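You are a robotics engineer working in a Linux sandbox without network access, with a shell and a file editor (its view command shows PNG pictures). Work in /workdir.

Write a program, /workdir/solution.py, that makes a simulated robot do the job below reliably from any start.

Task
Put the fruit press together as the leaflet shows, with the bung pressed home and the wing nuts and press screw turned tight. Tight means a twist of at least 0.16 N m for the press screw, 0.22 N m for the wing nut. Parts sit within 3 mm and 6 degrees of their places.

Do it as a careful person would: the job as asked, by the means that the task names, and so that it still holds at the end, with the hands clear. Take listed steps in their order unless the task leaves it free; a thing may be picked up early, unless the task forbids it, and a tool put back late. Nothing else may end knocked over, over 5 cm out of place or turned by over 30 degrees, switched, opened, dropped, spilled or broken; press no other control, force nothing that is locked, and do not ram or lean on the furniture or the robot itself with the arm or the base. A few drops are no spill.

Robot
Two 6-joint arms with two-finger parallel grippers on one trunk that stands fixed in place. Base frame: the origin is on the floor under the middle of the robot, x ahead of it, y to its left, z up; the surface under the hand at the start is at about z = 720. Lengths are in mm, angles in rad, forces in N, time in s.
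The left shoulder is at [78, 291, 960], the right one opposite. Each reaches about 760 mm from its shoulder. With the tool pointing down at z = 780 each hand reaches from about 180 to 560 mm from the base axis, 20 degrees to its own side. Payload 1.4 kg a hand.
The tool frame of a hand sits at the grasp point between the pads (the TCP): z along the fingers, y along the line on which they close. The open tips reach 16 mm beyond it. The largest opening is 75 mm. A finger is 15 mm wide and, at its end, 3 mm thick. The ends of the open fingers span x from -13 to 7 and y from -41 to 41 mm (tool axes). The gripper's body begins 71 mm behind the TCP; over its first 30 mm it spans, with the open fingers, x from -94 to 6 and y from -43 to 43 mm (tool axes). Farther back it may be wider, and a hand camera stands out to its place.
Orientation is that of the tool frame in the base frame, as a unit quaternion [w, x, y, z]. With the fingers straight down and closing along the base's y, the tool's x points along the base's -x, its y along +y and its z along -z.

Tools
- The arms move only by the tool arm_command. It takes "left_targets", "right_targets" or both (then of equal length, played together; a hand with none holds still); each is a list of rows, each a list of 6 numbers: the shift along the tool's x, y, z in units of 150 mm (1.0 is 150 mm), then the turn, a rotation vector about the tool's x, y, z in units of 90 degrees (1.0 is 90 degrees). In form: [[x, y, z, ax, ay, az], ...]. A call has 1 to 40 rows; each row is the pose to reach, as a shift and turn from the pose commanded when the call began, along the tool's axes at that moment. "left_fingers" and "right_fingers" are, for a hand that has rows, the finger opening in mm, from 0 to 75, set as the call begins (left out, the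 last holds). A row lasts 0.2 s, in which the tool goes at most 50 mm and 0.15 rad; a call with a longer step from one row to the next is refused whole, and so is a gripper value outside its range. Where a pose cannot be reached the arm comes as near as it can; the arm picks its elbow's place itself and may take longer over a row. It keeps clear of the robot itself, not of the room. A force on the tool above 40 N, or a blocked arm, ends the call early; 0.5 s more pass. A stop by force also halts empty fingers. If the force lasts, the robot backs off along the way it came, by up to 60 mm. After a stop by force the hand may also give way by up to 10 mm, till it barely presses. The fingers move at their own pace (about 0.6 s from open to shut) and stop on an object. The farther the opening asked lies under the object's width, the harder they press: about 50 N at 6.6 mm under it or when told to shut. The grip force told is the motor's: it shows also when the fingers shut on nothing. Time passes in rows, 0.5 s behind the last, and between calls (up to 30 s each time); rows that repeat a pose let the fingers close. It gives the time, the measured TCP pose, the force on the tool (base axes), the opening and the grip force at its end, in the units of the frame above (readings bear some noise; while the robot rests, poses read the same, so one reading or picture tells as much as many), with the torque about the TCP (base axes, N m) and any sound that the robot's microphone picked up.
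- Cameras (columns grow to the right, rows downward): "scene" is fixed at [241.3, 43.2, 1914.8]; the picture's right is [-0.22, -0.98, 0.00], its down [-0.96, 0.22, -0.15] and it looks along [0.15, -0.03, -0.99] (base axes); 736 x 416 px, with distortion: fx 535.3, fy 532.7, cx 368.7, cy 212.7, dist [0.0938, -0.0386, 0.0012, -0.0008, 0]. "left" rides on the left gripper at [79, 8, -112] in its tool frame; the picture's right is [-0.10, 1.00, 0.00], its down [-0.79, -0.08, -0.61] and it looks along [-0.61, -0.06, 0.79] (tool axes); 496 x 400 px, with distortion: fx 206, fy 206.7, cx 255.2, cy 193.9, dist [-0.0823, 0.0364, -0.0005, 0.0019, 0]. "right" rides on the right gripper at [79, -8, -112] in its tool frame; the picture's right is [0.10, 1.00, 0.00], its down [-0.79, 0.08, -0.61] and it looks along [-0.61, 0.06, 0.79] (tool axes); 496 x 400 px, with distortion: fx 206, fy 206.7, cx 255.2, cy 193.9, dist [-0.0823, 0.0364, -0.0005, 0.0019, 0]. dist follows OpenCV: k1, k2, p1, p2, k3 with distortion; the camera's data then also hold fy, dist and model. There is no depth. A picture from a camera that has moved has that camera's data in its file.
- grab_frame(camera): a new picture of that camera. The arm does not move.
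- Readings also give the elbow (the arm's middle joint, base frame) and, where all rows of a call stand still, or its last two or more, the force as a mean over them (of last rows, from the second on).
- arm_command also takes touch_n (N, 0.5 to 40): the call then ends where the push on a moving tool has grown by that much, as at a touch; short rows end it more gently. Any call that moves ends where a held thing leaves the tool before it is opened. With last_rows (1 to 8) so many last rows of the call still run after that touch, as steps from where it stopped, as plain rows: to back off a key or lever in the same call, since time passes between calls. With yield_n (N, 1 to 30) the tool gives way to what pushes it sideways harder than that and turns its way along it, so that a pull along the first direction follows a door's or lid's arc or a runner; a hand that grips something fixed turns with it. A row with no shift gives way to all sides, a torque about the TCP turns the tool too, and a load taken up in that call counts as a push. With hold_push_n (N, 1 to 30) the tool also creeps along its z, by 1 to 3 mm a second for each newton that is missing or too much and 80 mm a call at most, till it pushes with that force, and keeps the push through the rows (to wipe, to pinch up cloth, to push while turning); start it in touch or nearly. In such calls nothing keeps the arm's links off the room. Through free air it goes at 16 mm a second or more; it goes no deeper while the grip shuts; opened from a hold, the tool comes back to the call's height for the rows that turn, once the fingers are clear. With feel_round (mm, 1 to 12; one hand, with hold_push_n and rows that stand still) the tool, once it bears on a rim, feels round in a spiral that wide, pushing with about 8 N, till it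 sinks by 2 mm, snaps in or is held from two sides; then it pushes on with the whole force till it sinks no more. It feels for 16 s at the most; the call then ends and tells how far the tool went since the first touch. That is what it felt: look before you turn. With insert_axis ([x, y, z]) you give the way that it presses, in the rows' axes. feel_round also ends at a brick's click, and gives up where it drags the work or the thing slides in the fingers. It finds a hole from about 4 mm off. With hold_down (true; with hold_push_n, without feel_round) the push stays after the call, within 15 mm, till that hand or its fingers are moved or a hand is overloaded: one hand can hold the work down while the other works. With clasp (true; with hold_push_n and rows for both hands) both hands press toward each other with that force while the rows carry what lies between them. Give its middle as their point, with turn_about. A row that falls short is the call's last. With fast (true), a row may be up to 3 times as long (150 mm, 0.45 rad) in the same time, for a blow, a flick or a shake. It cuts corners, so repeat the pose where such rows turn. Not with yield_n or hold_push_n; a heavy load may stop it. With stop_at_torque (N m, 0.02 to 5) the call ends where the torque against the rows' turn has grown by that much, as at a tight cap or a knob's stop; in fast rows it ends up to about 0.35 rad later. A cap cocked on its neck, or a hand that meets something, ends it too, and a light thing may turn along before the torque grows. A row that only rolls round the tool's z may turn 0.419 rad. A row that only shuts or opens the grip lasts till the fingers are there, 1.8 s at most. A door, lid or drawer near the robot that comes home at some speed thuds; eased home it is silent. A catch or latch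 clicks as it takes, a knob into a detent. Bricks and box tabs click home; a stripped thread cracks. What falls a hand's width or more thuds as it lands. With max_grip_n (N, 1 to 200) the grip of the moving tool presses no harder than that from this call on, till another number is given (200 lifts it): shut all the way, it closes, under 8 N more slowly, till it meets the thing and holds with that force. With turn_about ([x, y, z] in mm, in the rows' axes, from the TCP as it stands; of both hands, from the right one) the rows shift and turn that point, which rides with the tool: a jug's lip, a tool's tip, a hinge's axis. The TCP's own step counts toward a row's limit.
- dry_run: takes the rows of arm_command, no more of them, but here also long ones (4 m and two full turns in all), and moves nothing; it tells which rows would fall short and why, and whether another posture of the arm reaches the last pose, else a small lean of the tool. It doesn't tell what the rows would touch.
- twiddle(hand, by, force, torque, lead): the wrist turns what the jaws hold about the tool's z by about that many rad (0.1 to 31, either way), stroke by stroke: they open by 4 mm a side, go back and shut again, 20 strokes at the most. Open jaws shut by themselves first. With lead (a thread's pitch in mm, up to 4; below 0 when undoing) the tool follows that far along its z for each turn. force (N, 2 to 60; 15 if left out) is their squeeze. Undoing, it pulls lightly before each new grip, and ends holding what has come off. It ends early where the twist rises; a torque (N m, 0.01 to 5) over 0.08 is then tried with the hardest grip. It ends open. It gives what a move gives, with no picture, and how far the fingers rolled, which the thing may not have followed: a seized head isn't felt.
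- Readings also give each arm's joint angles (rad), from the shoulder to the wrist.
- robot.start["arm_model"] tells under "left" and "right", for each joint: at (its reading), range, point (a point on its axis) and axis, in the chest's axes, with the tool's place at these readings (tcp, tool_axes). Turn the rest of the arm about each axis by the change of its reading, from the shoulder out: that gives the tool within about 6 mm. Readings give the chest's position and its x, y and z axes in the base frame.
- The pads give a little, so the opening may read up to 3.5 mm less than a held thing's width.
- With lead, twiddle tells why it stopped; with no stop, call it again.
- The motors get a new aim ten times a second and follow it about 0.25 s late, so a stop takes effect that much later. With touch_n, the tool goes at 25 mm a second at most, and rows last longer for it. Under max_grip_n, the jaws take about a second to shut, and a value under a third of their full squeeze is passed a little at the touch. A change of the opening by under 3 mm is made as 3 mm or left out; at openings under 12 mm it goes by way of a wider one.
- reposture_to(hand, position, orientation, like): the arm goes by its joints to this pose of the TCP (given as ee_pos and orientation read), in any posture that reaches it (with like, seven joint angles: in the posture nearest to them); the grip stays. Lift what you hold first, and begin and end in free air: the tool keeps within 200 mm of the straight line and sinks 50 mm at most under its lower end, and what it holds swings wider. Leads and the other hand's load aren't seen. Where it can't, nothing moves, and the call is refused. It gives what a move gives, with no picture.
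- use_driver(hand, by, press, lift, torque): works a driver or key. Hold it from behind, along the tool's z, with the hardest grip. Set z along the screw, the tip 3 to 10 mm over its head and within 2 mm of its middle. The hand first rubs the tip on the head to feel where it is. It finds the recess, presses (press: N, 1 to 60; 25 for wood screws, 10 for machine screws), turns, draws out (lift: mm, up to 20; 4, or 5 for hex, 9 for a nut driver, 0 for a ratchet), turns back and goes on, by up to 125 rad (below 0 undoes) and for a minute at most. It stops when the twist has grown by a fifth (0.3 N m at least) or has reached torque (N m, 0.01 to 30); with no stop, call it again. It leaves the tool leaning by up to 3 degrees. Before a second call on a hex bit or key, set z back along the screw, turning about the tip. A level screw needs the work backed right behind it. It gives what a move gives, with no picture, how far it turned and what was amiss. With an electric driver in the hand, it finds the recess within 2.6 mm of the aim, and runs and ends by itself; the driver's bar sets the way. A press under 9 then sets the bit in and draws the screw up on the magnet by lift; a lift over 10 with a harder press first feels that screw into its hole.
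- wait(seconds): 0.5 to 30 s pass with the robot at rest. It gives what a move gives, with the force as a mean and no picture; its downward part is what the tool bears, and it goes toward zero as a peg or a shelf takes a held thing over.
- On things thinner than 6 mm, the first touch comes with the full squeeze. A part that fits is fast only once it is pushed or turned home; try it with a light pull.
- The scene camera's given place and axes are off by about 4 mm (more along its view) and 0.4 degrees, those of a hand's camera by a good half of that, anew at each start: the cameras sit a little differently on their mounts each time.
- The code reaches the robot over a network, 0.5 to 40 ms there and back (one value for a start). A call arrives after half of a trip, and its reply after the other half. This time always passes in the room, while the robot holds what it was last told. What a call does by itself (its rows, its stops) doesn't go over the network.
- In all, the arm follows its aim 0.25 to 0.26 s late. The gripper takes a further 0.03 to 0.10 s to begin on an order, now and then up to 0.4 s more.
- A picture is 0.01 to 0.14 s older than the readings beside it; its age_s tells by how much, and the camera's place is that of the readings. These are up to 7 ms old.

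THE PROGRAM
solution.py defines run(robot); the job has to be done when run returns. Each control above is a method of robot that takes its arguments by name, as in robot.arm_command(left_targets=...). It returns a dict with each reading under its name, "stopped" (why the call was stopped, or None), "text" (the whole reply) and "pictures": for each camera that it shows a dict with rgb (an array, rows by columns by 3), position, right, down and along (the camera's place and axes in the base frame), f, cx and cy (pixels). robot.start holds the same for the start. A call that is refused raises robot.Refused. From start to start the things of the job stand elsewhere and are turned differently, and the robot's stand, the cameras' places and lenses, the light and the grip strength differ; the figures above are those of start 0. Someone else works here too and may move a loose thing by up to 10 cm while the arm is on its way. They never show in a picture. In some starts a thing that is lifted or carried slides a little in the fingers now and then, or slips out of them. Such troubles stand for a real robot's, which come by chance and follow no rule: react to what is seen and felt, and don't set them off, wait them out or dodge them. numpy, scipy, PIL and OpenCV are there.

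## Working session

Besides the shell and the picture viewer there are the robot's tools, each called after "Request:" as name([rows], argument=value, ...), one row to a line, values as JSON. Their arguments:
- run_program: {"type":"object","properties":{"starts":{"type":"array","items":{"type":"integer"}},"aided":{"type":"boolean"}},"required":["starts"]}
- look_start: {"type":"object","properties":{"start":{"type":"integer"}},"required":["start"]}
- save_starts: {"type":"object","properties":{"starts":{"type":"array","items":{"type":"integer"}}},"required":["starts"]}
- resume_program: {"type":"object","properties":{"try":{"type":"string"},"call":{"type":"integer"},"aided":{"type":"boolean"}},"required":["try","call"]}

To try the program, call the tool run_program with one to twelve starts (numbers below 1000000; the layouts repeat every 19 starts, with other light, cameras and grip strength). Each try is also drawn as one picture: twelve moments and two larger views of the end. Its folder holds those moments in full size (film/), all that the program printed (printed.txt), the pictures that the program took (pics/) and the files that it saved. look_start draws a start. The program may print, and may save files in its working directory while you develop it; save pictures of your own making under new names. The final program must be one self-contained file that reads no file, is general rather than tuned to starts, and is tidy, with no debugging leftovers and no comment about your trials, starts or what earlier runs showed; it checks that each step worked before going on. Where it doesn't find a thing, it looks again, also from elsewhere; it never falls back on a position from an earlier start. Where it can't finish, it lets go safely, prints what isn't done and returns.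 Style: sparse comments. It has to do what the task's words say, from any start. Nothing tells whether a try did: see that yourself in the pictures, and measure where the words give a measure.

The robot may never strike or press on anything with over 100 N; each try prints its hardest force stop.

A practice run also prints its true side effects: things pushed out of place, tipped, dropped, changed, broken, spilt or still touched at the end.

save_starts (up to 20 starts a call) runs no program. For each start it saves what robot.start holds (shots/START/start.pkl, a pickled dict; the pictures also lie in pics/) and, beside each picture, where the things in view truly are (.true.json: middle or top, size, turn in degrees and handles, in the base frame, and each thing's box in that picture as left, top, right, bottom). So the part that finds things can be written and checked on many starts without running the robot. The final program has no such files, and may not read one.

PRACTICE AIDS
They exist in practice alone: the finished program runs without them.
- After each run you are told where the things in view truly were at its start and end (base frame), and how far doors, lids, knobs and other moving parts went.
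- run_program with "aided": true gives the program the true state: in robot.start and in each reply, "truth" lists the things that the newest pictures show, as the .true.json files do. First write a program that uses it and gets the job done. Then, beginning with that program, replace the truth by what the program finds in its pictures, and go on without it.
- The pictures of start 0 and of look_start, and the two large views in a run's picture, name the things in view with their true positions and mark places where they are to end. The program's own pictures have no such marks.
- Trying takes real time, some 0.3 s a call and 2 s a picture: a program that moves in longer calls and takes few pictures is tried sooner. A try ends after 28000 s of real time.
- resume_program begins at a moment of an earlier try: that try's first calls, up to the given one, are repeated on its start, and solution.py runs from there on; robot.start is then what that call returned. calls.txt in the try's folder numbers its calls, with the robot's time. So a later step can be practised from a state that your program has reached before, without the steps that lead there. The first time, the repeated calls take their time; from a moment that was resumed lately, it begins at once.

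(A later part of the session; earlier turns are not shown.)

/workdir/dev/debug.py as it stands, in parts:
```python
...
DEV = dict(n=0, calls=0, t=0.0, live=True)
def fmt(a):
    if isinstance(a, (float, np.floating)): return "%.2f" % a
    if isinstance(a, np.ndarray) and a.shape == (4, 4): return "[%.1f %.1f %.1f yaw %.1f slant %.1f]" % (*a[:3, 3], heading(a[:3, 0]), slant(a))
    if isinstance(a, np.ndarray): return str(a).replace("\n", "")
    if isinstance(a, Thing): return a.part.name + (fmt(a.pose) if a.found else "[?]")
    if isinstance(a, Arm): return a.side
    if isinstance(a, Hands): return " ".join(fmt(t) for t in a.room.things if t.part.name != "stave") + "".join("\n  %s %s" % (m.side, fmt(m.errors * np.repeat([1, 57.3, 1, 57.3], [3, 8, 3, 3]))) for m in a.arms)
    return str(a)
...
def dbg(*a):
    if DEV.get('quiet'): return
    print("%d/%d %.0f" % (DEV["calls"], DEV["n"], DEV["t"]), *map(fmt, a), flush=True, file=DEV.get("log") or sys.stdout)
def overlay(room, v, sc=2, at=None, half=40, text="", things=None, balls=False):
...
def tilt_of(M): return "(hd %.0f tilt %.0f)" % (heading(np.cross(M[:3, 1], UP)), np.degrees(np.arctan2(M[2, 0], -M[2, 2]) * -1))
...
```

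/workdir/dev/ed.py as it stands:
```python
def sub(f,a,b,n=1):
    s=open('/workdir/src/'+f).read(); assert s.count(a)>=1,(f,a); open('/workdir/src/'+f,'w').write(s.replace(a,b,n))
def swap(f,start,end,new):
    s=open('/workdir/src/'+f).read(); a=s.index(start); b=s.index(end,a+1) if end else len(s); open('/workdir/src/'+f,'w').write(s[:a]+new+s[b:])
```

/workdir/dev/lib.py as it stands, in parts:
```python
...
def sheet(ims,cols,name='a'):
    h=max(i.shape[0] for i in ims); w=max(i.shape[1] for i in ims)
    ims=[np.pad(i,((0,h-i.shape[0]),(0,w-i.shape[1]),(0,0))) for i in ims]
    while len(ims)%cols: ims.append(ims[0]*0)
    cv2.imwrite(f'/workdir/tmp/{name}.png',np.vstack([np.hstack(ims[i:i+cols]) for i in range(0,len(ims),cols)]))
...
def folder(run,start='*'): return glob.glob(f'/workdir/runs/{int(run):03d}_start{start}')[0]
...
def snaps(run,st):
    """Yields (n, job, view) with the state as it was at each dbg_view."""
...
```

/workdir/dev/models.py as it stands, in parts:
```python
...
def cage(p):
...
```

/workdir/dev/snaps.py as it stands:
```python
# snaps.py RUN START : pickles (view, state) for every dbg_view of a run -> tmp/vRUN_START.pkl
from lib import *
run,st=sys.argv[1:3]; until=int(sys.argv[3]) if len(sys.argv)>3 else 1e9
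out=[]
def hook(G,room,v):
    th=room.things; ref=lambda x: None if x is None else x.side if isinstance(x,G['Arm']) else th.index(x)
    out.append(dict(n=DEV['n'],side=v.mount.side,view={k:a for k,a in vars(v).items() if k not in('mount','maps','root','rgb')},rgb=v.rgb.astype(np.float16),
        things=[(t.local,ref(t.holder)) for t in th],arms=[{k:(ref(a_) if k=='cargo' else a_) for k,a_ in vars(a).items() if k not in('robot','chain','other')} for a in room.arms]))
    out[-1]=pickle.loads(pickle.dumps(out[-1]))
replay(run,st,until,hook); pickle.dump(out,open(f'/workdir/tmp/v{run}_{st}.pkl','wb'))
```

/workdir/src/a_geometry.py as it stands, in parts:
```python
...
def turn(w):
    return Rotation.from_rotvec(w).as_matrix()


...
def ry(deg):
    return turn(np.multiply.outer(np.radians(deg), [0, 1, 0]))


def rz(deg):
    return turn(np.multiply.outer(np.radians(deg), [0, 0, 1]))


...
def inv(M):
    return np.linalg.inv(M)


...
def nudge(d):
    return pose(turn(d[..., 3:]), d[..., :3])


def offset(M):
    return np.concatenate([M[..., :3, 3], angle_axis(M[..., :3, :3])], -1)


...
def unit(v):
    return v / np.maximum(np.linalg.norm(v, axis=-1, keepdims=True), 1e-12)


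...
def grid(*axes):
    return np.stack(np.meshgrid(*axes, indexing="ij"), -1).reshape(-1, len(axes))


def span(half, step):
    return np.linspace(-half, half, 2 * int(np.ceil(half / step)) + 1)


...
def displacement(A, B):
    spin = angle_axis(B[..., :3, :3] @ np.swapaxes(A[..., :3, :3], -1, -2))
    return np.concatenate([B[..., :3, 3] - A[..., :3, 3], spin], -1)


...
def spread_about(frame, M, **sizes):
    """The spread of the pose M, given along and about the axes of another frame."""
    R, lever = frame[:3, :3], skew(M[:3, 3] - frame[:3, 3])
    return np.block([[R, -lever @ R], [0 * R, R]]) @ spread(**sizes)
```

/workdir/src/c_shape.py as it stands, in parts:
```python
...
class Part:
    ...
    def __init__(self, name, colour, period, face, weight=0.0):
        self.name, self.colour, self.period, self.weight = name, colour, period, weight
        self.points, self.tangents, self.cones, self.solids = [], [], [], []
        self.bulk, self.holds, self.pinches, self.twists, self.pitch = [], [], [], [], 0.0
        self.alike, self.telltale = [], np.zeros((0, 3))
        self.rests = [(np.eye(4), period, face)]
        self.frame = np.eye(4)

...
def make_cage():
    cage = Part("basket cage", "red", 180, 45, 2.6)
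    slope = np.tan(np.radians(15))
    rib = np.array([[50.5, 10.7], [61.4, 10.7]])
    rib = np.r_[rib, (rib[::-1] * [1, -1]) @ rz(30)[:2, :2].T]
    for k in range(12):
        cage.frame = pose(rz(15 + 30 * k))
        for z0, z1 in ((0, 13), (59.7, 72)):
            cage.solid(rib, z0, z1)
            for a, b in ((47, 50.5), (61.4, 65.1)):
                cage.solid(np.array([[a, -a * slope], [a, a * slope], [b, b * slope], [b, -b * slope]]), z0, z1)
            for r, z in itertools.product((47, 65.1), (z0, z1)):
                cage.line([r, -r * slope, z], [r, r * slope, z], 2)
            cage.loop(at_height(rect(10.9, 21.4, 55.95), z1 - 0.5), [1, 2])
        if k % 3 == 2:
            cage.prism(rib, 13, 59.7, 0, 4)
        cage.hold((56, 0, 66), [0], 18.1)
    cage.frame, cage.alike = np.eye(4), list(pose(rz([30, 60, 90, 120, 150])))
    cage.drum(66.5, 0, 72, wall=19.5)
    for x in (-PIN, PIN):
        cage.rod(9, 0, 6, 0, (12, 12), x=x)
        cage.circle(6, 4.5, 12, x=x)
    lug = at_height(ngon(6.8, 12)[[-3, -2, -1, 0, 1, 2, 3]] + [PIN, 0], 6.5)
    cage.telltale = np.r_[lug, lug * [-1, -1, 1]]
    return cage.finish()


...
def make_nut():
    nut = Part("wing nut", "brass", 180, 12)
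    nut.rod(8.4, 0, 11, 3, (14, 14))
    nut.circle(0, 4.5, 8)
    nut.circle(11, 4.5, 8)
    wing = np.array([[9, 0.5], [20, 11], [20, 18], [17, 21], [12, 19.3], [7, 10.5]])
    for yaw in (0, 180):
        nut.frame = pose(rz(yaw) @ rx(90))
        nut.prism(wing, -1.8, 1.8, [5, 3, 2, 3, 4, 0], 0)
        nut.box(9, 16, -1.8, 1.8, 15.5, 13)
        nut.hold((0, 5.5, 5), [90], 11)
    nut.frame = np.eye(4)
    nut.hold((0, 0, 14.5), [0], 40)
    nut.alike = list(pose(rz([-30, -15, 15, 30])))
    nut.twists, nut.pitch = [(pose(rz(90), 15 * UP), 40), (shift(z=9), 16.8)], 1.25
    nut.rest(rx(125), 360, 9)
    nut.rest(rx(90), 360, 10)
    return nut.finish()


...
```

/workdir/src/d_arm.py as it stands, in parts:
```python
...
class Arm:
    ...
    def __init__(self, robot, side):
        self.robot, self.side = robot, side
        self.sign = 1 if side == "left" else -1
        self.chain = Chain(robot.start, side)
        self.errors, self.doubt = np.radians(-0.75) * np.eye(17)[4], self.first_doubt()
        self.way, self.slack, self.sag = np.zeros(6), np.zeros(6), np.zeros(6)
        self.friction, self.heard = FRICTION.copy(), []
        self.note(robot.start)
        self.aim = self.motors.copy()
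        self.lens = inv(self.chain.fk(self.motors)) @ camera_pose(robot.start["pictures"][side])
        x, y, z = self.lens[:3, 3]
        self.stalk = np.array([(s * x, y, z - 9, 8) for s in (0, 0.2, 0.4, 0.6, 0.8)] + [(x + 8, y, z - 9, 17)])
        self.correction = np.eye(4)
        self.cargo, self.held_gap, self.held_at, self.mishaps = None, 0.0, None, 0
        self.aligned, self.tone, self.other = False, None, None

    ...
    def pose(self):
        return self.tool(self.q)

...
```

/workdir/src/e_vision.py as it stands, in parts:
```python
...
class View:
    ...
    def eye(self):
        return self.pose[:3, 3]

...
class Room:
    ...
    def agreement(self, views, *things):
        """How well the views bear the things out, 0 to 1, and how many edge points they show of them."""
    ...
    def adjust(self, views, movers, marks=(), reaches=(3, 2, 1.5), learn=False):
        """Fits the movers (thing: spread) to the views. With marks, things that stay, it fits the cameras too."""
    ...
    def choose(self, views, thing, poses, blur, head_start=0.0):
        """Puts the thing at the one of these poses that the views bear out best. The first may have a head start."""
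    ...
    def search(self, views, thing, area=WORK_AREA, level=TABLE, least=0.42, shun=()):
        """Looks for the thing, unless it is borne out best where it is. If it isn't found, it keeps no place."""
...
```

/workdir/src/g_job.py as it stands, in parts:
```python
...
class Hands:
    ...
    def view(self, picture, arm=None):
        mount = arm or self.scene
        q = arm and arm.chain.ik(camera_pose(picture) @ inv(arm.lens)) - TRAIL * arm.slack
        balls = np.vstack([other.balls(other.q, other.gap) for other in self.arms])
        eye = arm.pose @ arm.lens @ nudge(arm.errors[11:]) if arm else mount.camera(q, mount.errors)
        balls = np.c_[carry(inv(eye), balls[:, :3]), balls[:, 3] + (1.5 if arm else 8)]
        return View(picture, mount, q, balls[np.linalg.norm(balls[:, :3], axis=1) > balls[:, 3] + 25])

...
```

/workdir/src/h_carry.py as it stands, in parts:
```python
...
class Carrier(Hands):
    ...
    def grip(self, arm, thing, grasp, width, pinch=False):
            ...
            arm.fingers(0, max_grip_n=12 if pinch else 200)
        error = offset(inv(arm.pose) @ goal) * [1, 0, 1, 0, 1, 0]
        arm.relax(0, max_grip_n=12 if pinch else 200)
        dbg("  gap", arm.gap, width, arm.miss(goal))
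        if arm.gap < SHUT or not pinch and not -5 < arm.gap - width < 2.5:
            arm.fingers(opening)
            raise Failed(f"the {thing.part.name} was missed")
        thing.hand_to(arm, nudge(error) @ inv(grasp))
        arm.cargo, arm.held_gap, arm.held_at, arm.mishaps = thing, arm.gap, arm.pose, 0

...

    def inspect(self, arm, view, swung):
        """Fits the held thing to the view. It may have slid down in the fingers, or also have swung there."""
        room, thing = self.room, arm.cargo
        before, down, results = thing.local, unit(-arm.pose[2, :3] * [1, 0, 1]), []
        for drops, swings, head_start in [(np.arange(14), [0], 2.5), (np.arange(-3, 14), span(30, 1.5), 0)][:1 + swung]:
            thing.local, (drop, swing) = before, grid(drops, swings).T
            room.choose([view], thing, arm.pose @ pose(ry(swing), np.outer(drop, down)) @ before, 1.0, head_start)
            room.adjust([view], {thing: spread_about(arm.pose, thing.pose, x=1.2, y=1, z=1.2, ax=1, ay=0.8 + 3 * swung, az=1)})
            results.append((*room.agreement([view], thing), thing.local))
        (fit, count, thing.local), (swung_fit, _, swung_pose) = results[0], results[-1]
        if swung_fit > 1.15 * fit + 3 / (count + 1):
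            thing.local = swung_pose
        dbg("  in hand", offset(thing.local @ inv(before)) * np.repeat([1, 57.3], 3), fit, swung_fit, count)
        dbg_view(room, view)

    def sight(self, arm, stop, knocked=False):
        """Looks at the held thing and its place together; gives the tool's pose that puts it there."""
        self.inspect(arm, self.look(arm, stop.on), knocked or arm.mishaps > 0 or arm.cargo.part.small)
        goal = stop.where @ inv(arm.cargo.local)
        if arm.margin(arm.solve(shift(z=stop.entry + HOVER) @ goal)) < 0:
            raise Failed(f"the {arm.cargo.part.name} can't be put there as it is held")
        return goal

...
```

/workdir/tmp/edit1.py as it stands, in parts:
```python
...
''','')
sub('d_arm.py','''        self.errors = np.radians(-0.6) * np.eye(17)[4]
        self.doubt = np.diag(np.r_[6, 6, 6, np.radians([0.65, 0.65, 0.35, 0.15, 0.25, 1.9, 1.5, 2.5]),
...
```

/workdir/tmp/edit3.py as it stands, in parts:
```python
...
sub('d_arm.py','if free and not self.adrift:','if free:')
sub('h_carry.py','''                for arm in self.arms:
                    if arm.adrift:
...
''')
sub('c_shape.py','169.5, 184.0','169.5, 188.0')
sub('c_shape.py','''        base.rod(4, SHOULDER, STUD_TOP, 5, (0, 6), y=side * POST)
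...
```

View /workdir/tmp/a.png

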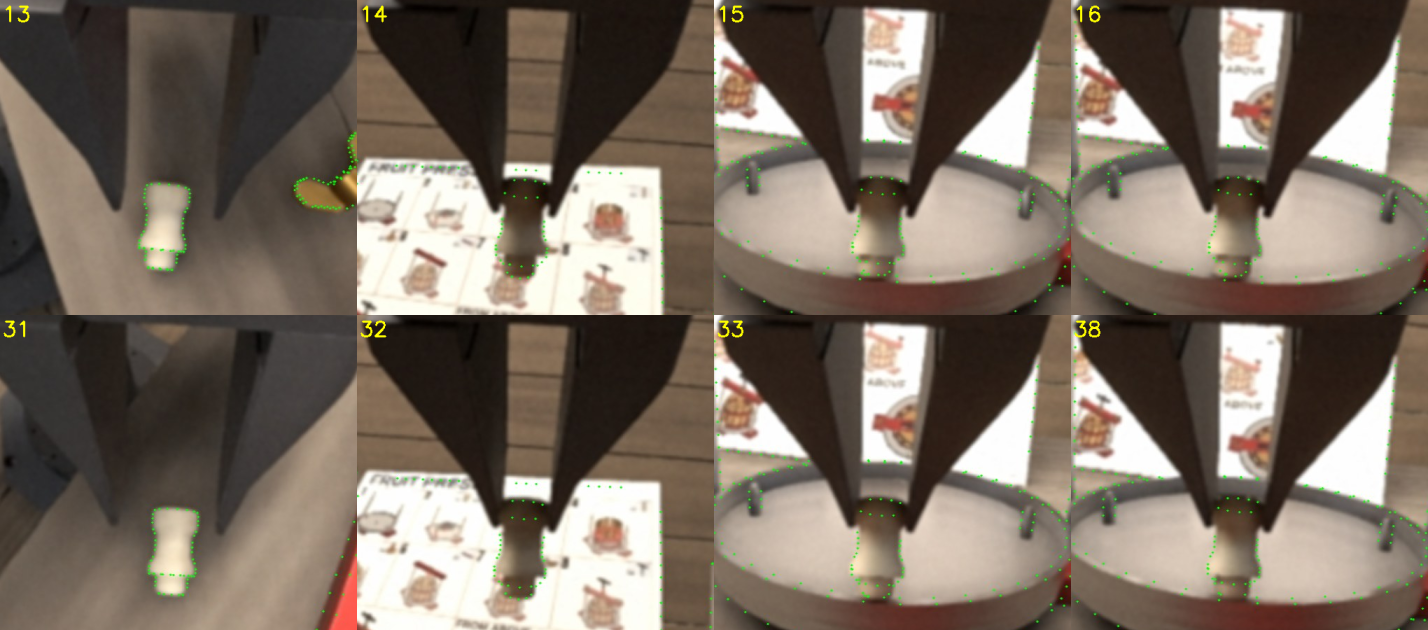

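```bash
cd /workdir/dev; cat > t81.py <<'EOF'
import glob,re,numpy as np
for f in sorted(glob.glob('../runs/05[2-9]*/log.txt')+glob.glob('../runs/06*/log.txt')):
    name=None; L=open(f).read().split('\n')
    for i,l in enumerate(L):
        m=re.search(r' plan ([a-z ]+) \d',l)
        if m: name=m[1]
        if 'SLOT' in l: name='stave'
        m=re.search(r'in hand \[(.*)\] ([\d.]+) ([\d.]+) (\d+)',l)
        if m and name!='stave':
            v=np.array(m[1].split(),float)
            if abs(v[4])>6:
                nxt=[x for x in L[i+1:i+60] if re.search('FAILED|SAVE|plan |home',x)][:1]
                n=sum('in hand' in x for x in L[i+1:i+60] if int(x.split('/')[0] or 0)<=int(nxt[0].split('/')[0])) if nxt else -1
                print(f[8:19],l.split()[0],name,v[[0,2,4]].round(1),m[2],m[3],m[4],'->',n,nxt and nxt[0][:50])
EOF
python3 t81.py; (python3 snaps.py 58 33 520 | tail -1)
```

```text
052_start10 667/128 press ram [-0.6 -0.9  9.8] 0.28 0.51 36 -> 0 687/131 1364 SAVE 15 press ram
052_start15 37/14 bung [ -2.5  -2.4 -17.1] 0.10 0.21 37 -> 0 44/14 92 plan bung 3.94 carries 1 left tilts (hd 6
052_start15 800/162 wing nut [-0.4  0.3 13.5] 0.47 0.61 66 -> 5 839/167 1495   home [ 1.11 -2.76  9.8 ]
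052_start7/ 531/114 wing nut [  0.1   9.7 -12.2] 0.29 0.50 38 -> 0 541/116 888 plan wing nut 6.95 carries 2 left tilt
053_start0/ 564/118 wing nut [  0.3   6.8 -19.1] 0.47 0.66 38 -> 0 574/120 924 plan wing nut 6.85 carries 2 left tilt
053_start0/ 607/126 wing nut [ 3.6  2.4 -6.6] 0.17 0.50 69 -> 0 614/126 987 FAILED the arm was stopped
055_start21 88/24 bung [1.9 1.5 6.8] 0.16 0.38 44 -> 1 99/25 205   home [1.91 0.01 5.06]
055_start22 569/113 wing nut [ -0.1   3.9 -17.4] 0.31 0.59 35 -> 0 580/115 1007 plan wing nut 3.05 carries 1 left til
058_start32 561/119 wing nut [  0.9   3.  -22.6] 0.17 0.56 36 -> 0 573/121 1012 SAVE 16 cross beam
058_start33 37/14 bung [  5.3   2.6 -29.3] 0.38 0.54 44 -> 5 85/19 186   home [-2.55 -0.52  3.19]
058_start33 146/32 bung [  5.3   2.7 -28.9] 0.25 0.43 46 -> 6 196/38 399 FAILED the bung doesn't go in 
058_start33 1248/258 wing nut [-0.8 -0.8 11.7] 0.55 0.74 70 -> 0 1257/258 2250   home [-0.41  0.57  9.65]
replay end: until
```

```bash
cd /workdir/dev; cat > t82.py <<'EOF'
from lib import *
DEV['quiet']=True
ims=[]; G={}
import re
log=open(folder(58,33)+'/log.txt').read()
for n,h,v in snaps(58,33):
    arm=v.mount
    if n not in (14,15,32,33) or not getattr(arm,'cargo',None): continue
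    t=arm.cargo; room=h.room
    m=re.search(r'/%d \d+   in hand \[(.*?)\]'%n,log); d=np.array(m[1].split(),float)/np.repeat([1,57.3],3)
    if n in (14,32): first=inv(nudge(d))@t.local
    print(n,fmt(first),fmt(t.local), 'down now',-arm.pose[2,:3],'at pick',-arm.held_at[2,:3])
    for s in (0,-7,-15,-22,-30,8):
        t.local=first; x,z=grid(span(8,1),span(8,1)).T
        room.choose([v],t,arm.pose@pose(ry(s+0*x),np.c_[x,0*x,z])@first,1.0)
        room.adjust([v],{t:spread_about(arm.pose,t.pose,x=1.2,y=1,z=1.2,ax=1,ay=.8,az=1)})
        print('  ',s,offset(t.local@inv(first))*np.repeat([1,57.3],3),np.round(room.agreement([v],t),2))
        if n in(15,32) and s in (0,-15,-30): ims.append(overlay(room,v,7,t.middle,32,'%d %d'%(n,s),[t]))
    t.local=first; 
    if n in(15,32): ims.append(overlay(room,v,7,t.middle,32,'%d first'%n,[t]))
sheet([cv2.resize(i,None,fx=.75,fy=.75) for i in ims],4)
EOF
python3 t82.py
```

```text
14 [26.6 -0.0 22.0 yaw 180.0 slant 115.0] [17.8 0.1 34.8 yaw 180.0 slant 144.3] down now [ 0.91 -0.01  0.42] at pick [-0.42  0.04  0.91]
   0 [-5.04  0.23  8.37  0.16 -0.11 -0.5 ] [ 0.53 43.  ]
   -7 [-3.33  0.04  5.98  0.01 -6.99 -0.03] [ 0.45 36.  ]
   -15 [ -0.34  -0.12   2.07   0.1  -15.    -0.11] [ 0.39 39.  ]
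   -22 [  1.14   0.28   6.4   -0.17 -21.98   0.14] [ 0.55 39.  ]
   -30 [  5.19   0.08   3.23  -0.07 -29.93   0.08] [ 0.53 37.  ]
   8 [-6.3   0.12  7.84 -0.17  7.94  0.32] [ 0.38 43.  ]
15 [26.6 -0.0 22.0 yaw 180.0 slant 115.0] [17.6 0.1 33.8 yaw -180.0 slant 143.4] down now [0.58 0.01 0.81] at pick [-0.42  0.04  0.91]
   0 [-1.91 -0.13  2.24  0.16  0.07 -0.28] [ 0.78 41.  ]
   -7 [-0.34 -0.26  0.13  0.05 -6.92 -0.01] [ 0.72 36.  ]
   -15 [  2.05  -0.11  -2.55   0.11 -14.92  -0.15] [ 0.52 42.  ]
   -22 [  6.29   0.07  -7.83   0.21 -22.01  -0.29] [ 0.34 42.  ]
   -30 [  7.32   0.01  -1.7    0.01 -29.88  -0.01] [ 0.45 37.  ]
   8 [-3.97 -0.19  4.84  0.08  7.92 -0.06] [ 0.61 39.  ]
32 [28.8 -0.0 22.1 yaw 180.0 slant 115.1] [19.8 0.4 36.0 yaw 180.0 slant 144.0] down now [0.91 0.   0.42] at pick [-0.43 -0.    0.9 ]
   0 [-4.2  -0.26  6.85  0.2   0.02 -0.27] [ 0.37 44.  ]
   -7 [-3.33 -0.05  7.17 -0.   -7.04  0.03] [ 0.51 38.  ]
   -15 [ -1.3    0.17   7.54  -0.13 -15.15   0.13] [ 0.56 39.  ]
   -22 [  1.69   0.17   5.23  -0.11 -22.08   0.11] [ 0.46 39.  ]
   -30 [  5.66   0.38   3.2   -0.04 -30.1    0.  ] [ 0.47 38.  ]
   8 [-5.24  0.4   7.84 -0.14  7.86  0.05] [ 0.44 44.  ]
33 [28.8 -0.0 22.1 yaw 180.0 slant 115.1] [20.6 -0.0 34.7 yaw -180.0 slant 141.9] down now [ 0.59 -0.    0.81] at pick [-0.43 -0.    0.9 ]
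   0 [-2.05 -0.01  3.37  0.16  0.14 -0.33] [ 0.71 43.  ]
   -7 [-0.37 -0.05  0.94  0.08 -6.91 -0.13] [ 0.7 37. ]
   -15 [  1.95  -0.12  -1.16   0.04 -14.97  -0.05] [ 0.6 40. ]
   -22 [  4.65  -0.02  -3.93   0.14 -22.02  -0.19] [ 0.32 41.  ]
   -30 [  7.69   0.03  -3.77   0.12 -30.1   -0.14] [ 0.37 42.  ]
   8 [-4.21 -0.13  5.99  0.04  7.83 -0.02] [ 0.62 42.  ]
```

View /workdir/tmp/a.png

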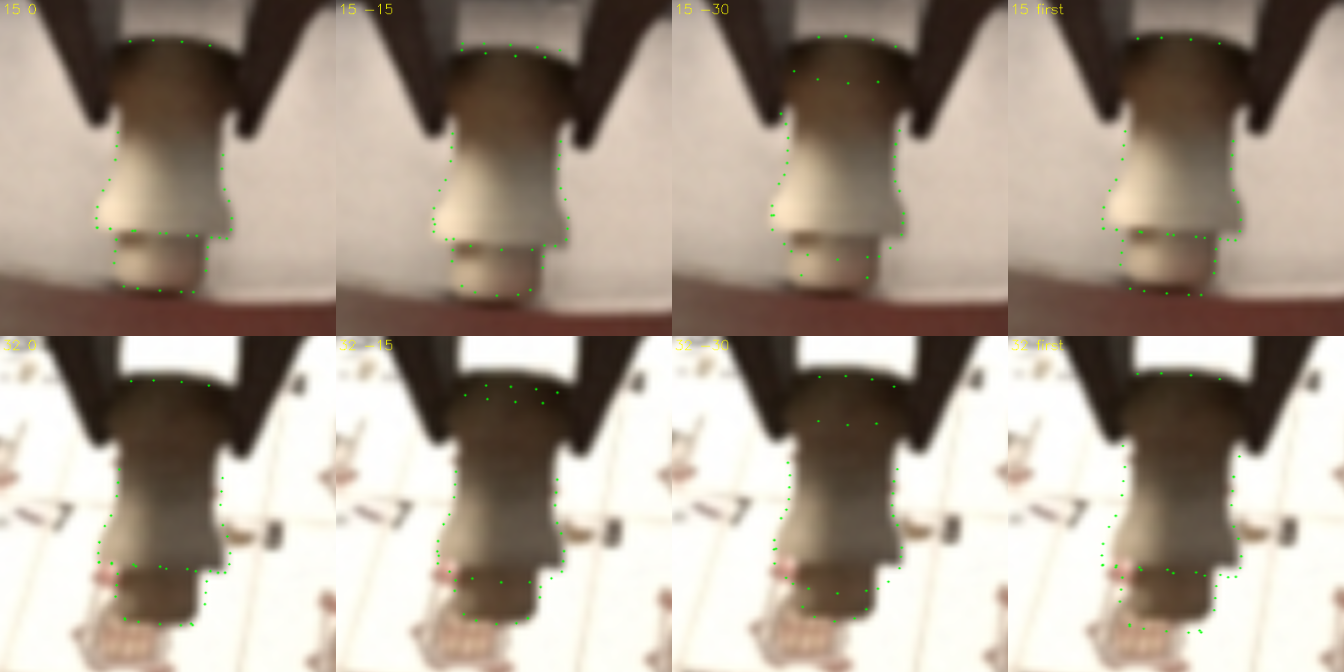

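```bash
cd /workdir/dev; for rs in "56 19" "56 23" "56 26" "56 28" "56 29" "56 30" "58 31" "58 32" "58 34" "58 35"; do set -- $rs; n=$(grep 'SAVE 2 ' ../runs/0$1_start$2/log.txt | cut -d/ -f1); echo $1 $2 $n; done | xargs -P2 -L1 python3 snaps.py > /dev/null; ls ../tmp/v5[68]*; cat > t83.py <<'EOF'
from lib import *
import re
DEV['quiet']=True
for run,st in ((56,19),(56,23),(56,26),(56,28),(56,29),(56,30),(58,31),(58,32),(58,33),(58,34),(58,35),(58,38)):
  log=open(folder(run,st)+'/log.txt').read(); key=None
  for n,h,v in snaps(run,st):
    arm=v.mount
    if getattr(arm,'cargo',None) is not h.cage: continue
    t=arm.cargo; room=h.room; res=[]; rng=np.random.default_rng(0)
    m=re.search(r'/%d \d+   in hand \[(.*?)\] ([\d.]+)'%n,log)
    if not m: continue
    if key!=arm.held_at.tobytes(): key=arm.held_at.tobytes(); first=inv(nudge(np.array(m[1].split(),float)/np.repeat([1,57.3],3)))@t.local
    used=t.pose
    for k in range(25):
        t.local=nudge(rng.normal(0,1,6)*np.r_[2,1,2,np.radians([2,2,3])])@first
        room.adjust([v],{t:spread_about(arm.pose,t.pose,x=3,y=2,z=3,ax=3,ay=3,az=4)},reaches=(7,5,3,2,1.5))
        res.append((room.agreement([v],t)[0],t.local))
    res.sort(key=lambda r:-r[0]); f,t.local=res[0]
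    print(run,st,n,m[2],round(f,2),sum(r[0]>f-.03 for r in res),offset(t.local@inv(first))*np.repeat([1,57.3],3),'world vs used',displacement(used,t.pose)*np.repeat([1,57.3],3),tilt_of(arm.pose),round(arm.gap,1),flush=True)
EOF
python3 t83.py
```

```text
../tmp/v56_19.pkl
../tmp/v56_23.pkl
../tmp/v56_26.pkl
../tmp/v56_28.pkl
../tmp/v56_29.pkl
../tmp/v56_30.pkl
../tmp/v58_31.pkl
../tmp/v58_32.pkl
../tmp/v58_33.pkl
../tmp/v58_34.pkl
../tmp/v58_35.pkl
../tmp/v58_38.pkl
56 19 26 0.50 0.5 1 [-0.8   0.07 -1.56 -0.35  1.08  0.17] world vs used [-1.4  -0.65  1.18 -0.49  1.25 -0.04] (hd 45 tilt 35) 16.8
56 19 27 0.48 0.54 1 [-0.72  0.15 -0.74  0.16  0.46 -0.17] world vs used [-0.2  -0.34  0.75 -0.38  0.35 -0.01] (hd 44 tilt 35) 16.8
56 23 36 0.39 0.5 1 [ 1.03  1.54 -1.56  2.41 -1.15  1.22] world vs used [-0.42  3.35  1.57 -1.12  0.72 -2.32] (hd -76 tilt 40) 17.1
56 23 37 0.40 0.49 4 [ 0.81  1.22  0.19  0.97 -1.29  0.74] world vs used [ 0.84  0.83 -0.37 -1.08  0.12 -0.92] (hd -74 tilt 39) 17.1
56 26 33 0.47 0.46 1 [-0.03 -0.14  1.23 -0.34 -0.31 -0.33] world vs used [ 1.53  0.56 -0.97  0.07 -0.52  0.15] (hd 45 tilt 35) 16.7
56 26 34 0.46 0.46 1 [ 0.13  1.15 -0.43 -0.37 -0.45  0.53] world vs used [-0.53  0.66 -0.21  0.51 -0.41 -0.77] (hd 45 tilt 35) 16.7
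56 28 33 0.34 0.47 1 [ 0.25  1.01 -1.61 -0.94 -0.77 -0.4 ] world vs used [-0.33  1.79  2.08 -0.2  -0.88  0.88] (hd -45 tilt 35) 16.8
56 28 34 0.36 0.48 1 [ 0.32  0.92 -1.52 -1.05 -0.74 -0.39] world vs used [-0.74  1.66  2.18 -0.17 -0.86  0.77] (hd -45 tilt 35) 16.8
56 29 31 0.42 0.49 1 [ 0.87  0.93 -0.98  1.48 -0.73  0.99] world vs used [-0.93 -1.5   1.08  0.38 -0.9  -1.34] (hd 44 tilt 35) 16.8
56 29 32 0.40 0.51 1 [ 1.12  0.95 -1.02  1.29 -0.47  0.86] world vs used [-1.17 -1.52  0.93  0.39 -0.55 -0.83] (hd 46 tilt 35) 16.8
56 29 33 0.41 0.52 1 [ 1.4   0.9  -0.84  1.32 -0.6   0.8 ] world vs used [-1.11 -1.56  1.12  0.58 -0.67 -0.79] (hd 46 tilt 36) 16.8
56 30 26 0.47 0.49 1 [-2.06  0.3  -1.11  0.11  0.84  0.95] world vs used [-1.21 -0.1   1.1  -0.25  1.26 -0.48] (hd 45 tilt 34) 16.9
56 30 27 0.49 0.53 1 [-1.94  0.5  -1.19  0.01  0.89  0.83] world vs used [-1.13 -0.1   0.88 -0.18  1.4  -0.29] (hd 45 tilt 35) 16.9
58 31 33 0.49 0.46 1 [-0.45  1.1   1.49  0.05 -0.46  0.6 ] world vs used [ 1.63 -0.9  -0.47  0.02 -0.44 -0.35] (hd -45 tilt 35) 16.8
58 31 34 0.47 0.4 1 [-0.77  0.88  1.64  0.17 -0.63  0.64] world vs used [ 1.6  -1.42 -0.58 -0.08 -0.59 -0.4 ] (hd -45 tilt 34) 16.8
58 32 30 0.33 0.44 2 [ 1.88  0.87  1.39 -0.38 -0.59  2.93] world vs used [ 3.15 -1.05 -1.18 -0.07 -1.57 -2.06] (hd -75 tilt 20) 17.4
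58 32 31 0.35 0.43 2 [-0.39  1.59 -1.48  1.65  2.12  1.99] world vs used [ 0.92  0.75 -0.02  2.03  1.1  -1.44] (hd -74 tilt 20) 17.4
58 33 114 0.31 0.46 1 [ 0.45  0.9  -1.32 -1.32 -0.17 -0.77] world vs used [-0.82  2.57  1.6   0.27 -0.55  1.36] (hd -45 tilt 35) 16.9
58 33 115 0.33 0.45 2 [ 0.67  0.63 -1.86 -1.71 -0.56 -0.73] world vs used [-1.02  2.9   2.55  0.24 -1.17  1.64] (hd -45 tilt 35) 16.9
58 34 26 0.46 0.43 1 [-0.57 -0.39  1.6  -0.33  0.16 -0.21] world vs used [ 1.02  0.46 -1.05 -0.26  0.21 -0.14] (hd 45 tilt 35) 16.7
58 34 27 0.50 0.48 1 [-1.73  0.46 -0.9  -0.32  0.96  0.67] world vs used [-1.43 -0.34  1.1  -0.69  1.13 -0.97] (hd 44 tilt 35) 16.7
58 35 39 0.43 0.54 3 [-0.86 -0.37  0.3   0.33 -0.28  0.01] world vs used [-0.02 -1.09 -0.42 -0.31  0.09  0.21] (hd -76 tilt 20) 16.6
58 35 40 0.53 0.56 2 [-1.31 -0.08  0.29  0.27 -0.54 -0.07] world vs used [ 0.36 -0.92 -0.14 -0.43 -0.05  0.13] (hd -74 tilt 20) 16.6
58 35 41 0.56 0.54 2 [-1.12 -0.1   0.23  0.19 -0.31 -0.09] world vs used [ 0.22 -0.18 -0.08 -0.08 -0.17  0.11] (hd -75 tilt 20) 16.6
58 38 26 0.30 0.54 1 [ 1.96  0.55  0.24 -0.23 -0.27  2.85] world vs used [ 1.52 -0.49  0.08  0.1  -0.92 -2.83] (hd -75 tilt 20) 17.5
58 38 27 0.34 0.45 2 [ 2.21  0.77  2.01 -0.97 -1.33  3.06] world vs used [ 2.46 -1.37 -0.96 -0.55 -1.79 -3.01] (hd -76 tilt 20) 17.5
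```

```bash
cd /workdir/dev; cat > t84.py <<'EOF'
from lib import *
import re
DEV['quiet']=True
ims=[]
for run,st,N,d in ((58,38,26,[2.12,1.69,-1.24,1.47,-0.04,2.91]),(56,19,27,[0]*6)):
  for n,h,v in snaps(run,st):
    if n!=N or getattr(v.mount,'cargo',None) is not h.cage: continue
    t=h.cage; t.local=nudge(np.array(d)/np.repeat([1,57.3],3))@t.local
    im=overlay(h.room,v,3,t.middle+[0,0,12],125,n,[t]); ims.append(im); break
sheet(ims,2)
EOF
python3 t84.py
```

```text
(no output)
```

View /workdir/tmp/a.png

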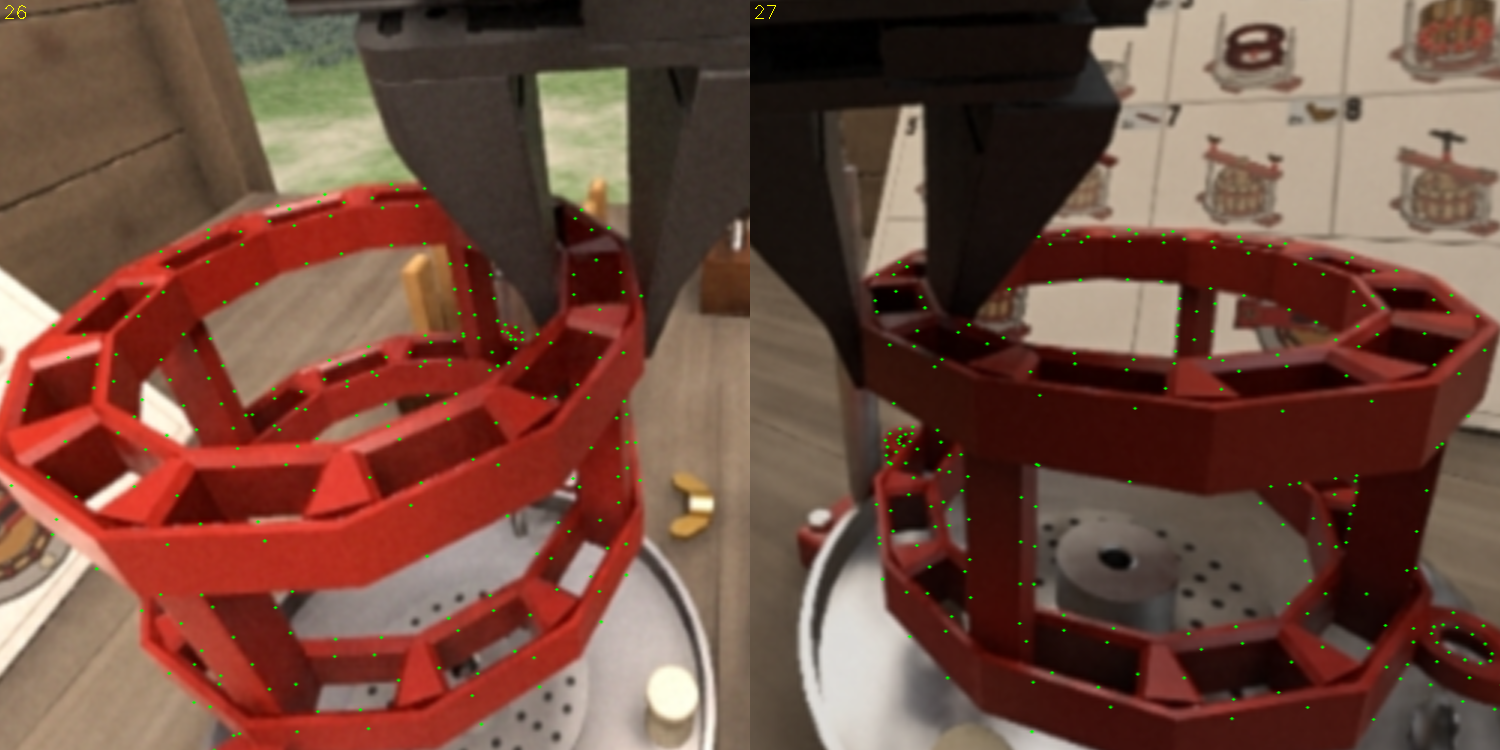

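```bash
cd /workdir; grep -n "def spread" -A8 src/a_geometry.py; cat > tmp/e.py <<'EOF'
from ed import *
swap('h_carry.py','    def inspect(self','    def sight(self','''    def inspect(self, arm, view, knocked):
        """Fits the held thing to the view. It may have slid down in the fingers, or also have swung or turned there."""
        room, thing, best = self.room, arm.cargo, (-1, None)
        down, before = unit(-arm.pose[2, :3] * [1, 0, 1]), thing.local
        drops = pose(p=np.outer(np.arange(14), down))
        guesses = [(drops @ thing.local, 2.5, 0.8), (drops @ arm.held_as, 2.5, 0.8)]
        if knocked or thing.part.rocks:
            drop, swing = grid(np.arange(-3, 14), span(30, 1.5)).T
            guesses.append((pose(ry(swing), np.outer(drop, down)) @ arm.held_as, 0, 3.8))
        if thing.part.skews:
            drop, skew, x, y = grid(np.arange(0, 8, 1.5), span(5, 0.5), span(3, 1), span(1.5, 0.75)).T
            moves = pose(turn(np.outer(np.radians(skew), down)), np.outer(drop, down) + np.c_[x, y, 0 * x])
            guesses.append((moves @ arm.held_as, 0, 0.8))
        for places, head_start, ay in guesses:
            thing.local = places[0] if head_start else before
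            room.choose([view], thing, arm.pose @ places, 1.0, head_start)
            room.adjust([view], {thing: spread_about(arm.pose, thing.pose, x=1.2, y=1, z=1.2, ax=1, ay=ay, az=1)})
            fit, count = room.agreement([view], thing)
            dbg("    guess", offset(thing.local @ inv(arm.held_as)) * np.repeat([1, 57.3], 3), fit, count)
            if fit > 1.15 * best[0] + 3 / (count + 1):
                best = fit, thing.local
        thing.local = best[1]
        dbg("  in hand", offset(thing.local @ inv(before)) * np.repeat([1, 57.3], 3), best[0], fit, count)
        dbg_view(room, view)

''')
sub('h_carry.py','knocked or arm.mishaps > 0 or arm.cargo.part.small)','knocked or arm.mishaps > 0)')
sub('h_carry.py','''        arm.cargo, arm.held_gap, arm.held_at, arm.mishaps = thing, arm.gap, arm.pose, 0''','''        arm.cargo, arm.held_gap, arm.held_at, arm.held_as, arm.mishaps = thing, arm.gap, arm.pose, thing.local, 0''')
sub('d_arm.py','self.cargo, self.held_gap, self.held_at, self.mishaps = None, 0.0, None, 0','self.cargo, self.held_gap, self.held_at, self.held_as, self.mishaps = None, 0.0, None, None, 0')
sub('c_shape.py','''        self.alike, self.telltale = [], np.zeros((0, 3))
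''','''        self.alike, self.telltale = [], np.zeros((0, 3))
        self.rocks = self.skews = False
''')
sub('c_shape.py','''    cage.frame, cage.alike = np.eye(4), list(pose(rz([30, 60, 90, 120, 150])))''','''    cage.frame, cage.alike, cage.skews = np.eye(4), list(pose(rz([30, 60, 90, 120, 150]))), True''')
sub('c_shape.py','''    nut.alike = list(pose(rz([-30, -15, 15, 30])))''','''    nut.alike, nut.rocks = list(pose(rz([-30, -15, 15, 30]))), True''')
EOF
PYTHONPATH=dev python3 tmp/e.py; cd dev; cat > t85.py <<'EOF'
from lib import *
import re
dbg_view=lambda *a:None
DEV['quiet']=len(sys.argv)<3
what=sys.argv[1]
for run,st in ((56,19),(56,23),(56,26),(56,28),(56,29),(56,30),(58,31),(58,32),(58,33),(58,34),(58,35),(58,38)):
  log=open(folder(run,st)+'/log.txt').read(); key=None
  for n,h,v in snaps(run,st):
    arm=v.mount
    if getattr(arm,'cargo',None) is not getattr(h,what): continue
    t=arm.cargo
    m=re.search(r'/%d \d+   in hand \[(.*?)\] ([\d.]+) ([\d.]+)'%n,log)
    if not m: continue
    used=t.pose
    if key!=arm.held_at.tobytes(): key=arm.held_at.tobytes(); cur=first=inv(nudge(np.array(m[1].split(),float)/np.repeat([1,57.3],3)))@t.local
    arm.held_as=first; t.local=cur; h.inspect(arm,v,False); cur=t.local
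    print(run,st,n,m[2],m[3],round(h.room.agreement([v],t)[0],2),(offset(t.local@inv(first))*np.repeat([1,57.3],3)).round(1),'vs used',(displacement(used,t.pose)*np.repeat([1,57.3],3)).round(1),round(arm.gap,1),flush=True)
EOF
python3 t85.py cage; for rs in "56 23" "56 28" "56 29" "58 32" "58 33"; do set -- $rs; echo $rs; grep -A9 'past bung' ../runs/0$1_start$2/log.txt | grep 'past\|lower\|wiggle' | cut -c1-70; done
```

```text
137:def spread(x=0.0, y=0.0, z=0.0, ax=0.0, ay=0.0, az=0.0):
138-    """How far a pose may be off, in mm and degrees, as the columns of a matrix."""
139-    sizes = np.r_[x, y, z, np.radians([ax, ay, az])]
140-    return np.diag(sizes)[:, sizes > 0]
141-
142-
143:def spread_about(frame, M, **sizes):
144-    """The spread of the pose M, given along and about the axes of another frame."""
145-    R, lever = frame[:3, :3], skew(M[:3, 3] - frame[:3, 3])
146-    return np.block([[R, -lever @ R], [0 * R, R]]) @ spread(**sizes)
56 19 26 0.50 0.50 0.5 [ 0.2  0.2 -0.2  0.1 -0.1 -0.2] vs used [ 0. -0.  0. -0. -0.  0.] 16.8
56 19 27 0.48 0.48 0.48 [-0.1  0.2 -0.3  0.1 -0.1 -0.2] vs used [-0.  0.  0.  0. -0.  0.] 16.8
56 23 36 0.39 0.39 0.5 [-0.3  0.1 -0.4  2.3 -0.2  2.3] vs used [-0.9  3.2  0.7 -0.   0.2 -3. ] 17.1
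56 23 37 0.40 0.40 0.52 [ 0.2  1.2 -0.   0.9 -0.5  0.8] vs used [ 0.8  1.4  0.1 -0.3  0.3 -0.9] 17.1
56 26 33 0.47 0.47 0.46 [-0.1  0.2 -0.3 -0.5  0.1 -0. ] vs used [-0.  0.  0.  0.  0.  0.] 16.7
56 26 34 0.46 0.46 0.46 [ 0.1  0.3 -0.6 -0.7  0.2 -0.1] vs used [ 0. -0. -0. -0.  0.  0.] 16.7
56 28 33 0.34 0.34 0.48 [-0.5  1.4 -0.4 -0.6 -0.2 -0.9] vs used [-0.2  1.3  1.  -0.2 -0.1  1.1] 16.8
56 28 34 0.36 0.36 0.49 [-0.1  1.4 -0.2 -0.7 -0.4 -0.6] vs used [-0.3  1.2  1.  -0.2 -0.3  0.8] 16.8
56 29 31 0.42 0.42 0.41 [0.  0.9 0.5 0.4 0.2 0.1] vs used [ 0.  0. -0. -0. -0. -0.] 16.8
56 29 32 0.40 0.40 0.51 [ 0.4  0.3 -0.3  1.  -0.1  1.3] vs used [-0.9 -1.2  0.2  0.5  0.1 -1. ] 16.8
56 29 33 0.41 0.41 0.54 [ 0.7  0.4 -0.3  1.  -0.1  1.2] vs used [-1.  -1.3  0.6  0.6  0.  -0.9] 16.8
56 30 26 0.47 0.47 0.47 [-0.4  0.3 -0.1  0.4 -0.2  0.1] vs used [ 0.  0. -0.  0.  0.  0.] 16.9
56 30 27 0.49 0.49 0.49 [-0.3  0.8 -0.2  0.5 -0.2  0.1] vs used [ 0.  0. -0.  0. -0.  0.] 16.9
58 31 33 0.49 0.49 0.49 [-0.   1.   0.3  0.1 -0.2  0.1] vs used [ 0.1 -0.  -0.  -0.  -0.  -0. ] 16.8
58 31 34 0.47 0.47 0.47 [-0.3  1.2  0.2  0.3 -0.2  0.1] vs used [ 0. -0. -0. -0. -0. -0.] 16.8
58 32 30 0.33 0.33 0.46 [ 1.1  1.6 -0.   1.  -0.2  2.5] vs used [ 2.2 -1.1 -1.  -0.  -0.1 -2.2] 17.4
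58 32 31 0.35 0.35 0.51 [ 1.1  1.8  0.2  1.  -0.2  2.6] vs used [ 2.7 -1.2 -1.2  0.  -0.3 -1.8] 17.4
58 33 114 0.31 0.31 0.44 [-0.3  1.1 -0.5 -1.1  0.  -1.4] vs used [-0.7  1.9  0.9  0.1 -0.   1.8] 16.9
58 33 115 0.33 0.33 0.43 [-0.2  1.1 -0.5 -1.  -0.  -1.4] vs used [-0.9  2.   1.  -0.  -0.1  1.8] 16.9
58 34 26 0.46 0.46 0.46 [ 0.1 -0.1 -0.1 -0.4 -0.2 -0.3] vs used [ 0. -0. -0.  0. -0. -0.] 16.7
58 34 27 0.50 0.50 0.5 [ 0.1 -0.  -0.4 -0.6 -0.3 -0.3] vs used [ 0. -0. -0.  0. -0.  0.] 16.7
58 35 39 0.43 0.43 0.55 [-1.  -0.4 -0.2  0.4 -0.1 -0.1] vs used [-0.3 -0.8  0.  -0.2  0.2  0.3] 16.6
58 35 40 0.53 0.53 0.54 [-1.  -0.2 -0.   0.4 -0.3 -0. ] vs used [-0.  -0.4 -0.1 -0.2  0.1  0. ] 16.6
58 35 41 0.56 0.56 0.56 [-1.1 -0.1  0.   0.3 -0.3 -0.1] vs used [ 0.1 -0.1 -0.  -0.1 -0.   0.1] 16.6
58 38 26 0.30 0.30 0.61 [ 1.6  1.7 -0.7  1.1 -0.1  2.7] vs used [ 1.1 -0.7 -0.2 -0.1  0.4 -3.1] 17.5
58 38 27 0.34 0.34 0.59 [ 1.3  1.9 -1.   1.  -0.1  2.7] vs used [ 1.  -0.4  0.   0.1  0.4 -3.3] 17.5
56 23
157/37 274   past bung [  1.08  -0.93 -18.91]
158/37 275   lower 0.91 [ -0.93   0.06 -13.41] [1.6 1.5 8.3]
159/37 280   wiggle [ -1.69  -0.79 -15.11] [ 0.2 -0.5 -1.6]
160/37 284   wiggle [ -3.2   -1.18 -15.37] [ 2.1 -0.7 -1.4]
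161/37 288   wiggle [ -2.06   0.34 -11.48] [ 5.2 -2.6 -1.8]
162/37 292   wiggle [-2.91  0.9  -5.92] [ 4.  -3.2 -3.7]
163/37 293   lower -2 [-0.36  3.43 -3.07] [-6.1  0.9 -1.1]
56 28
143/34 253   past bung [ -2.54   1.01 -20.52]
144/34 255   lower 2.52 [ -2.48   1.27 -12.85] [-1.9  3.   4.2]
145/34 259   wiggle [ -2.     1.   -13.51] [ 3.4 -1.3 -0.3]
146/34 263   wiggle [-0.97  1.2  -9.28] [ 3.6 -2.2 -2.3]
147/34 267   wiggle [-0.39  0.94 -1.88] [ 3.5 -2.4 -4.3]
56 29
137/33 239   past bung [ -0.64  -1.85 -23.02]
138/33 241   lower 5.02 [ -1.28  -1.11 -23.32] [ 0.  -0.5 10.4]
139/33 245   wiggle [ -1.91  -1.02 -22.69] [-1.1  3.8 -1.3]
140/33 249   wiggle [ -1.73  -0.74 -18.18] [ 0.9  0.8 -2.6]
141/33 251   lower 0.18 [-1.72 -0.77 -1.79] [ 0.3  0.3 -2. ]
58 32
143/31 259   past bung [ -0.18  -0.42 -19.29]
144/31 260   lower 1.29 [ 0.38  1.73 -2.18] [-0.1  0.3 -0.7]
58 33
511/115 1062   past bung [ -1.08   0.33 -20.45]
512/115 1064   lower 2.45 [-1.55  2.26 -6.  ] [ 1.2 -0.3 -0.7]
513/115 1068   wiggle [-0.67  2.14 -0.87] [ 3.  -1.4 -3.5]
```

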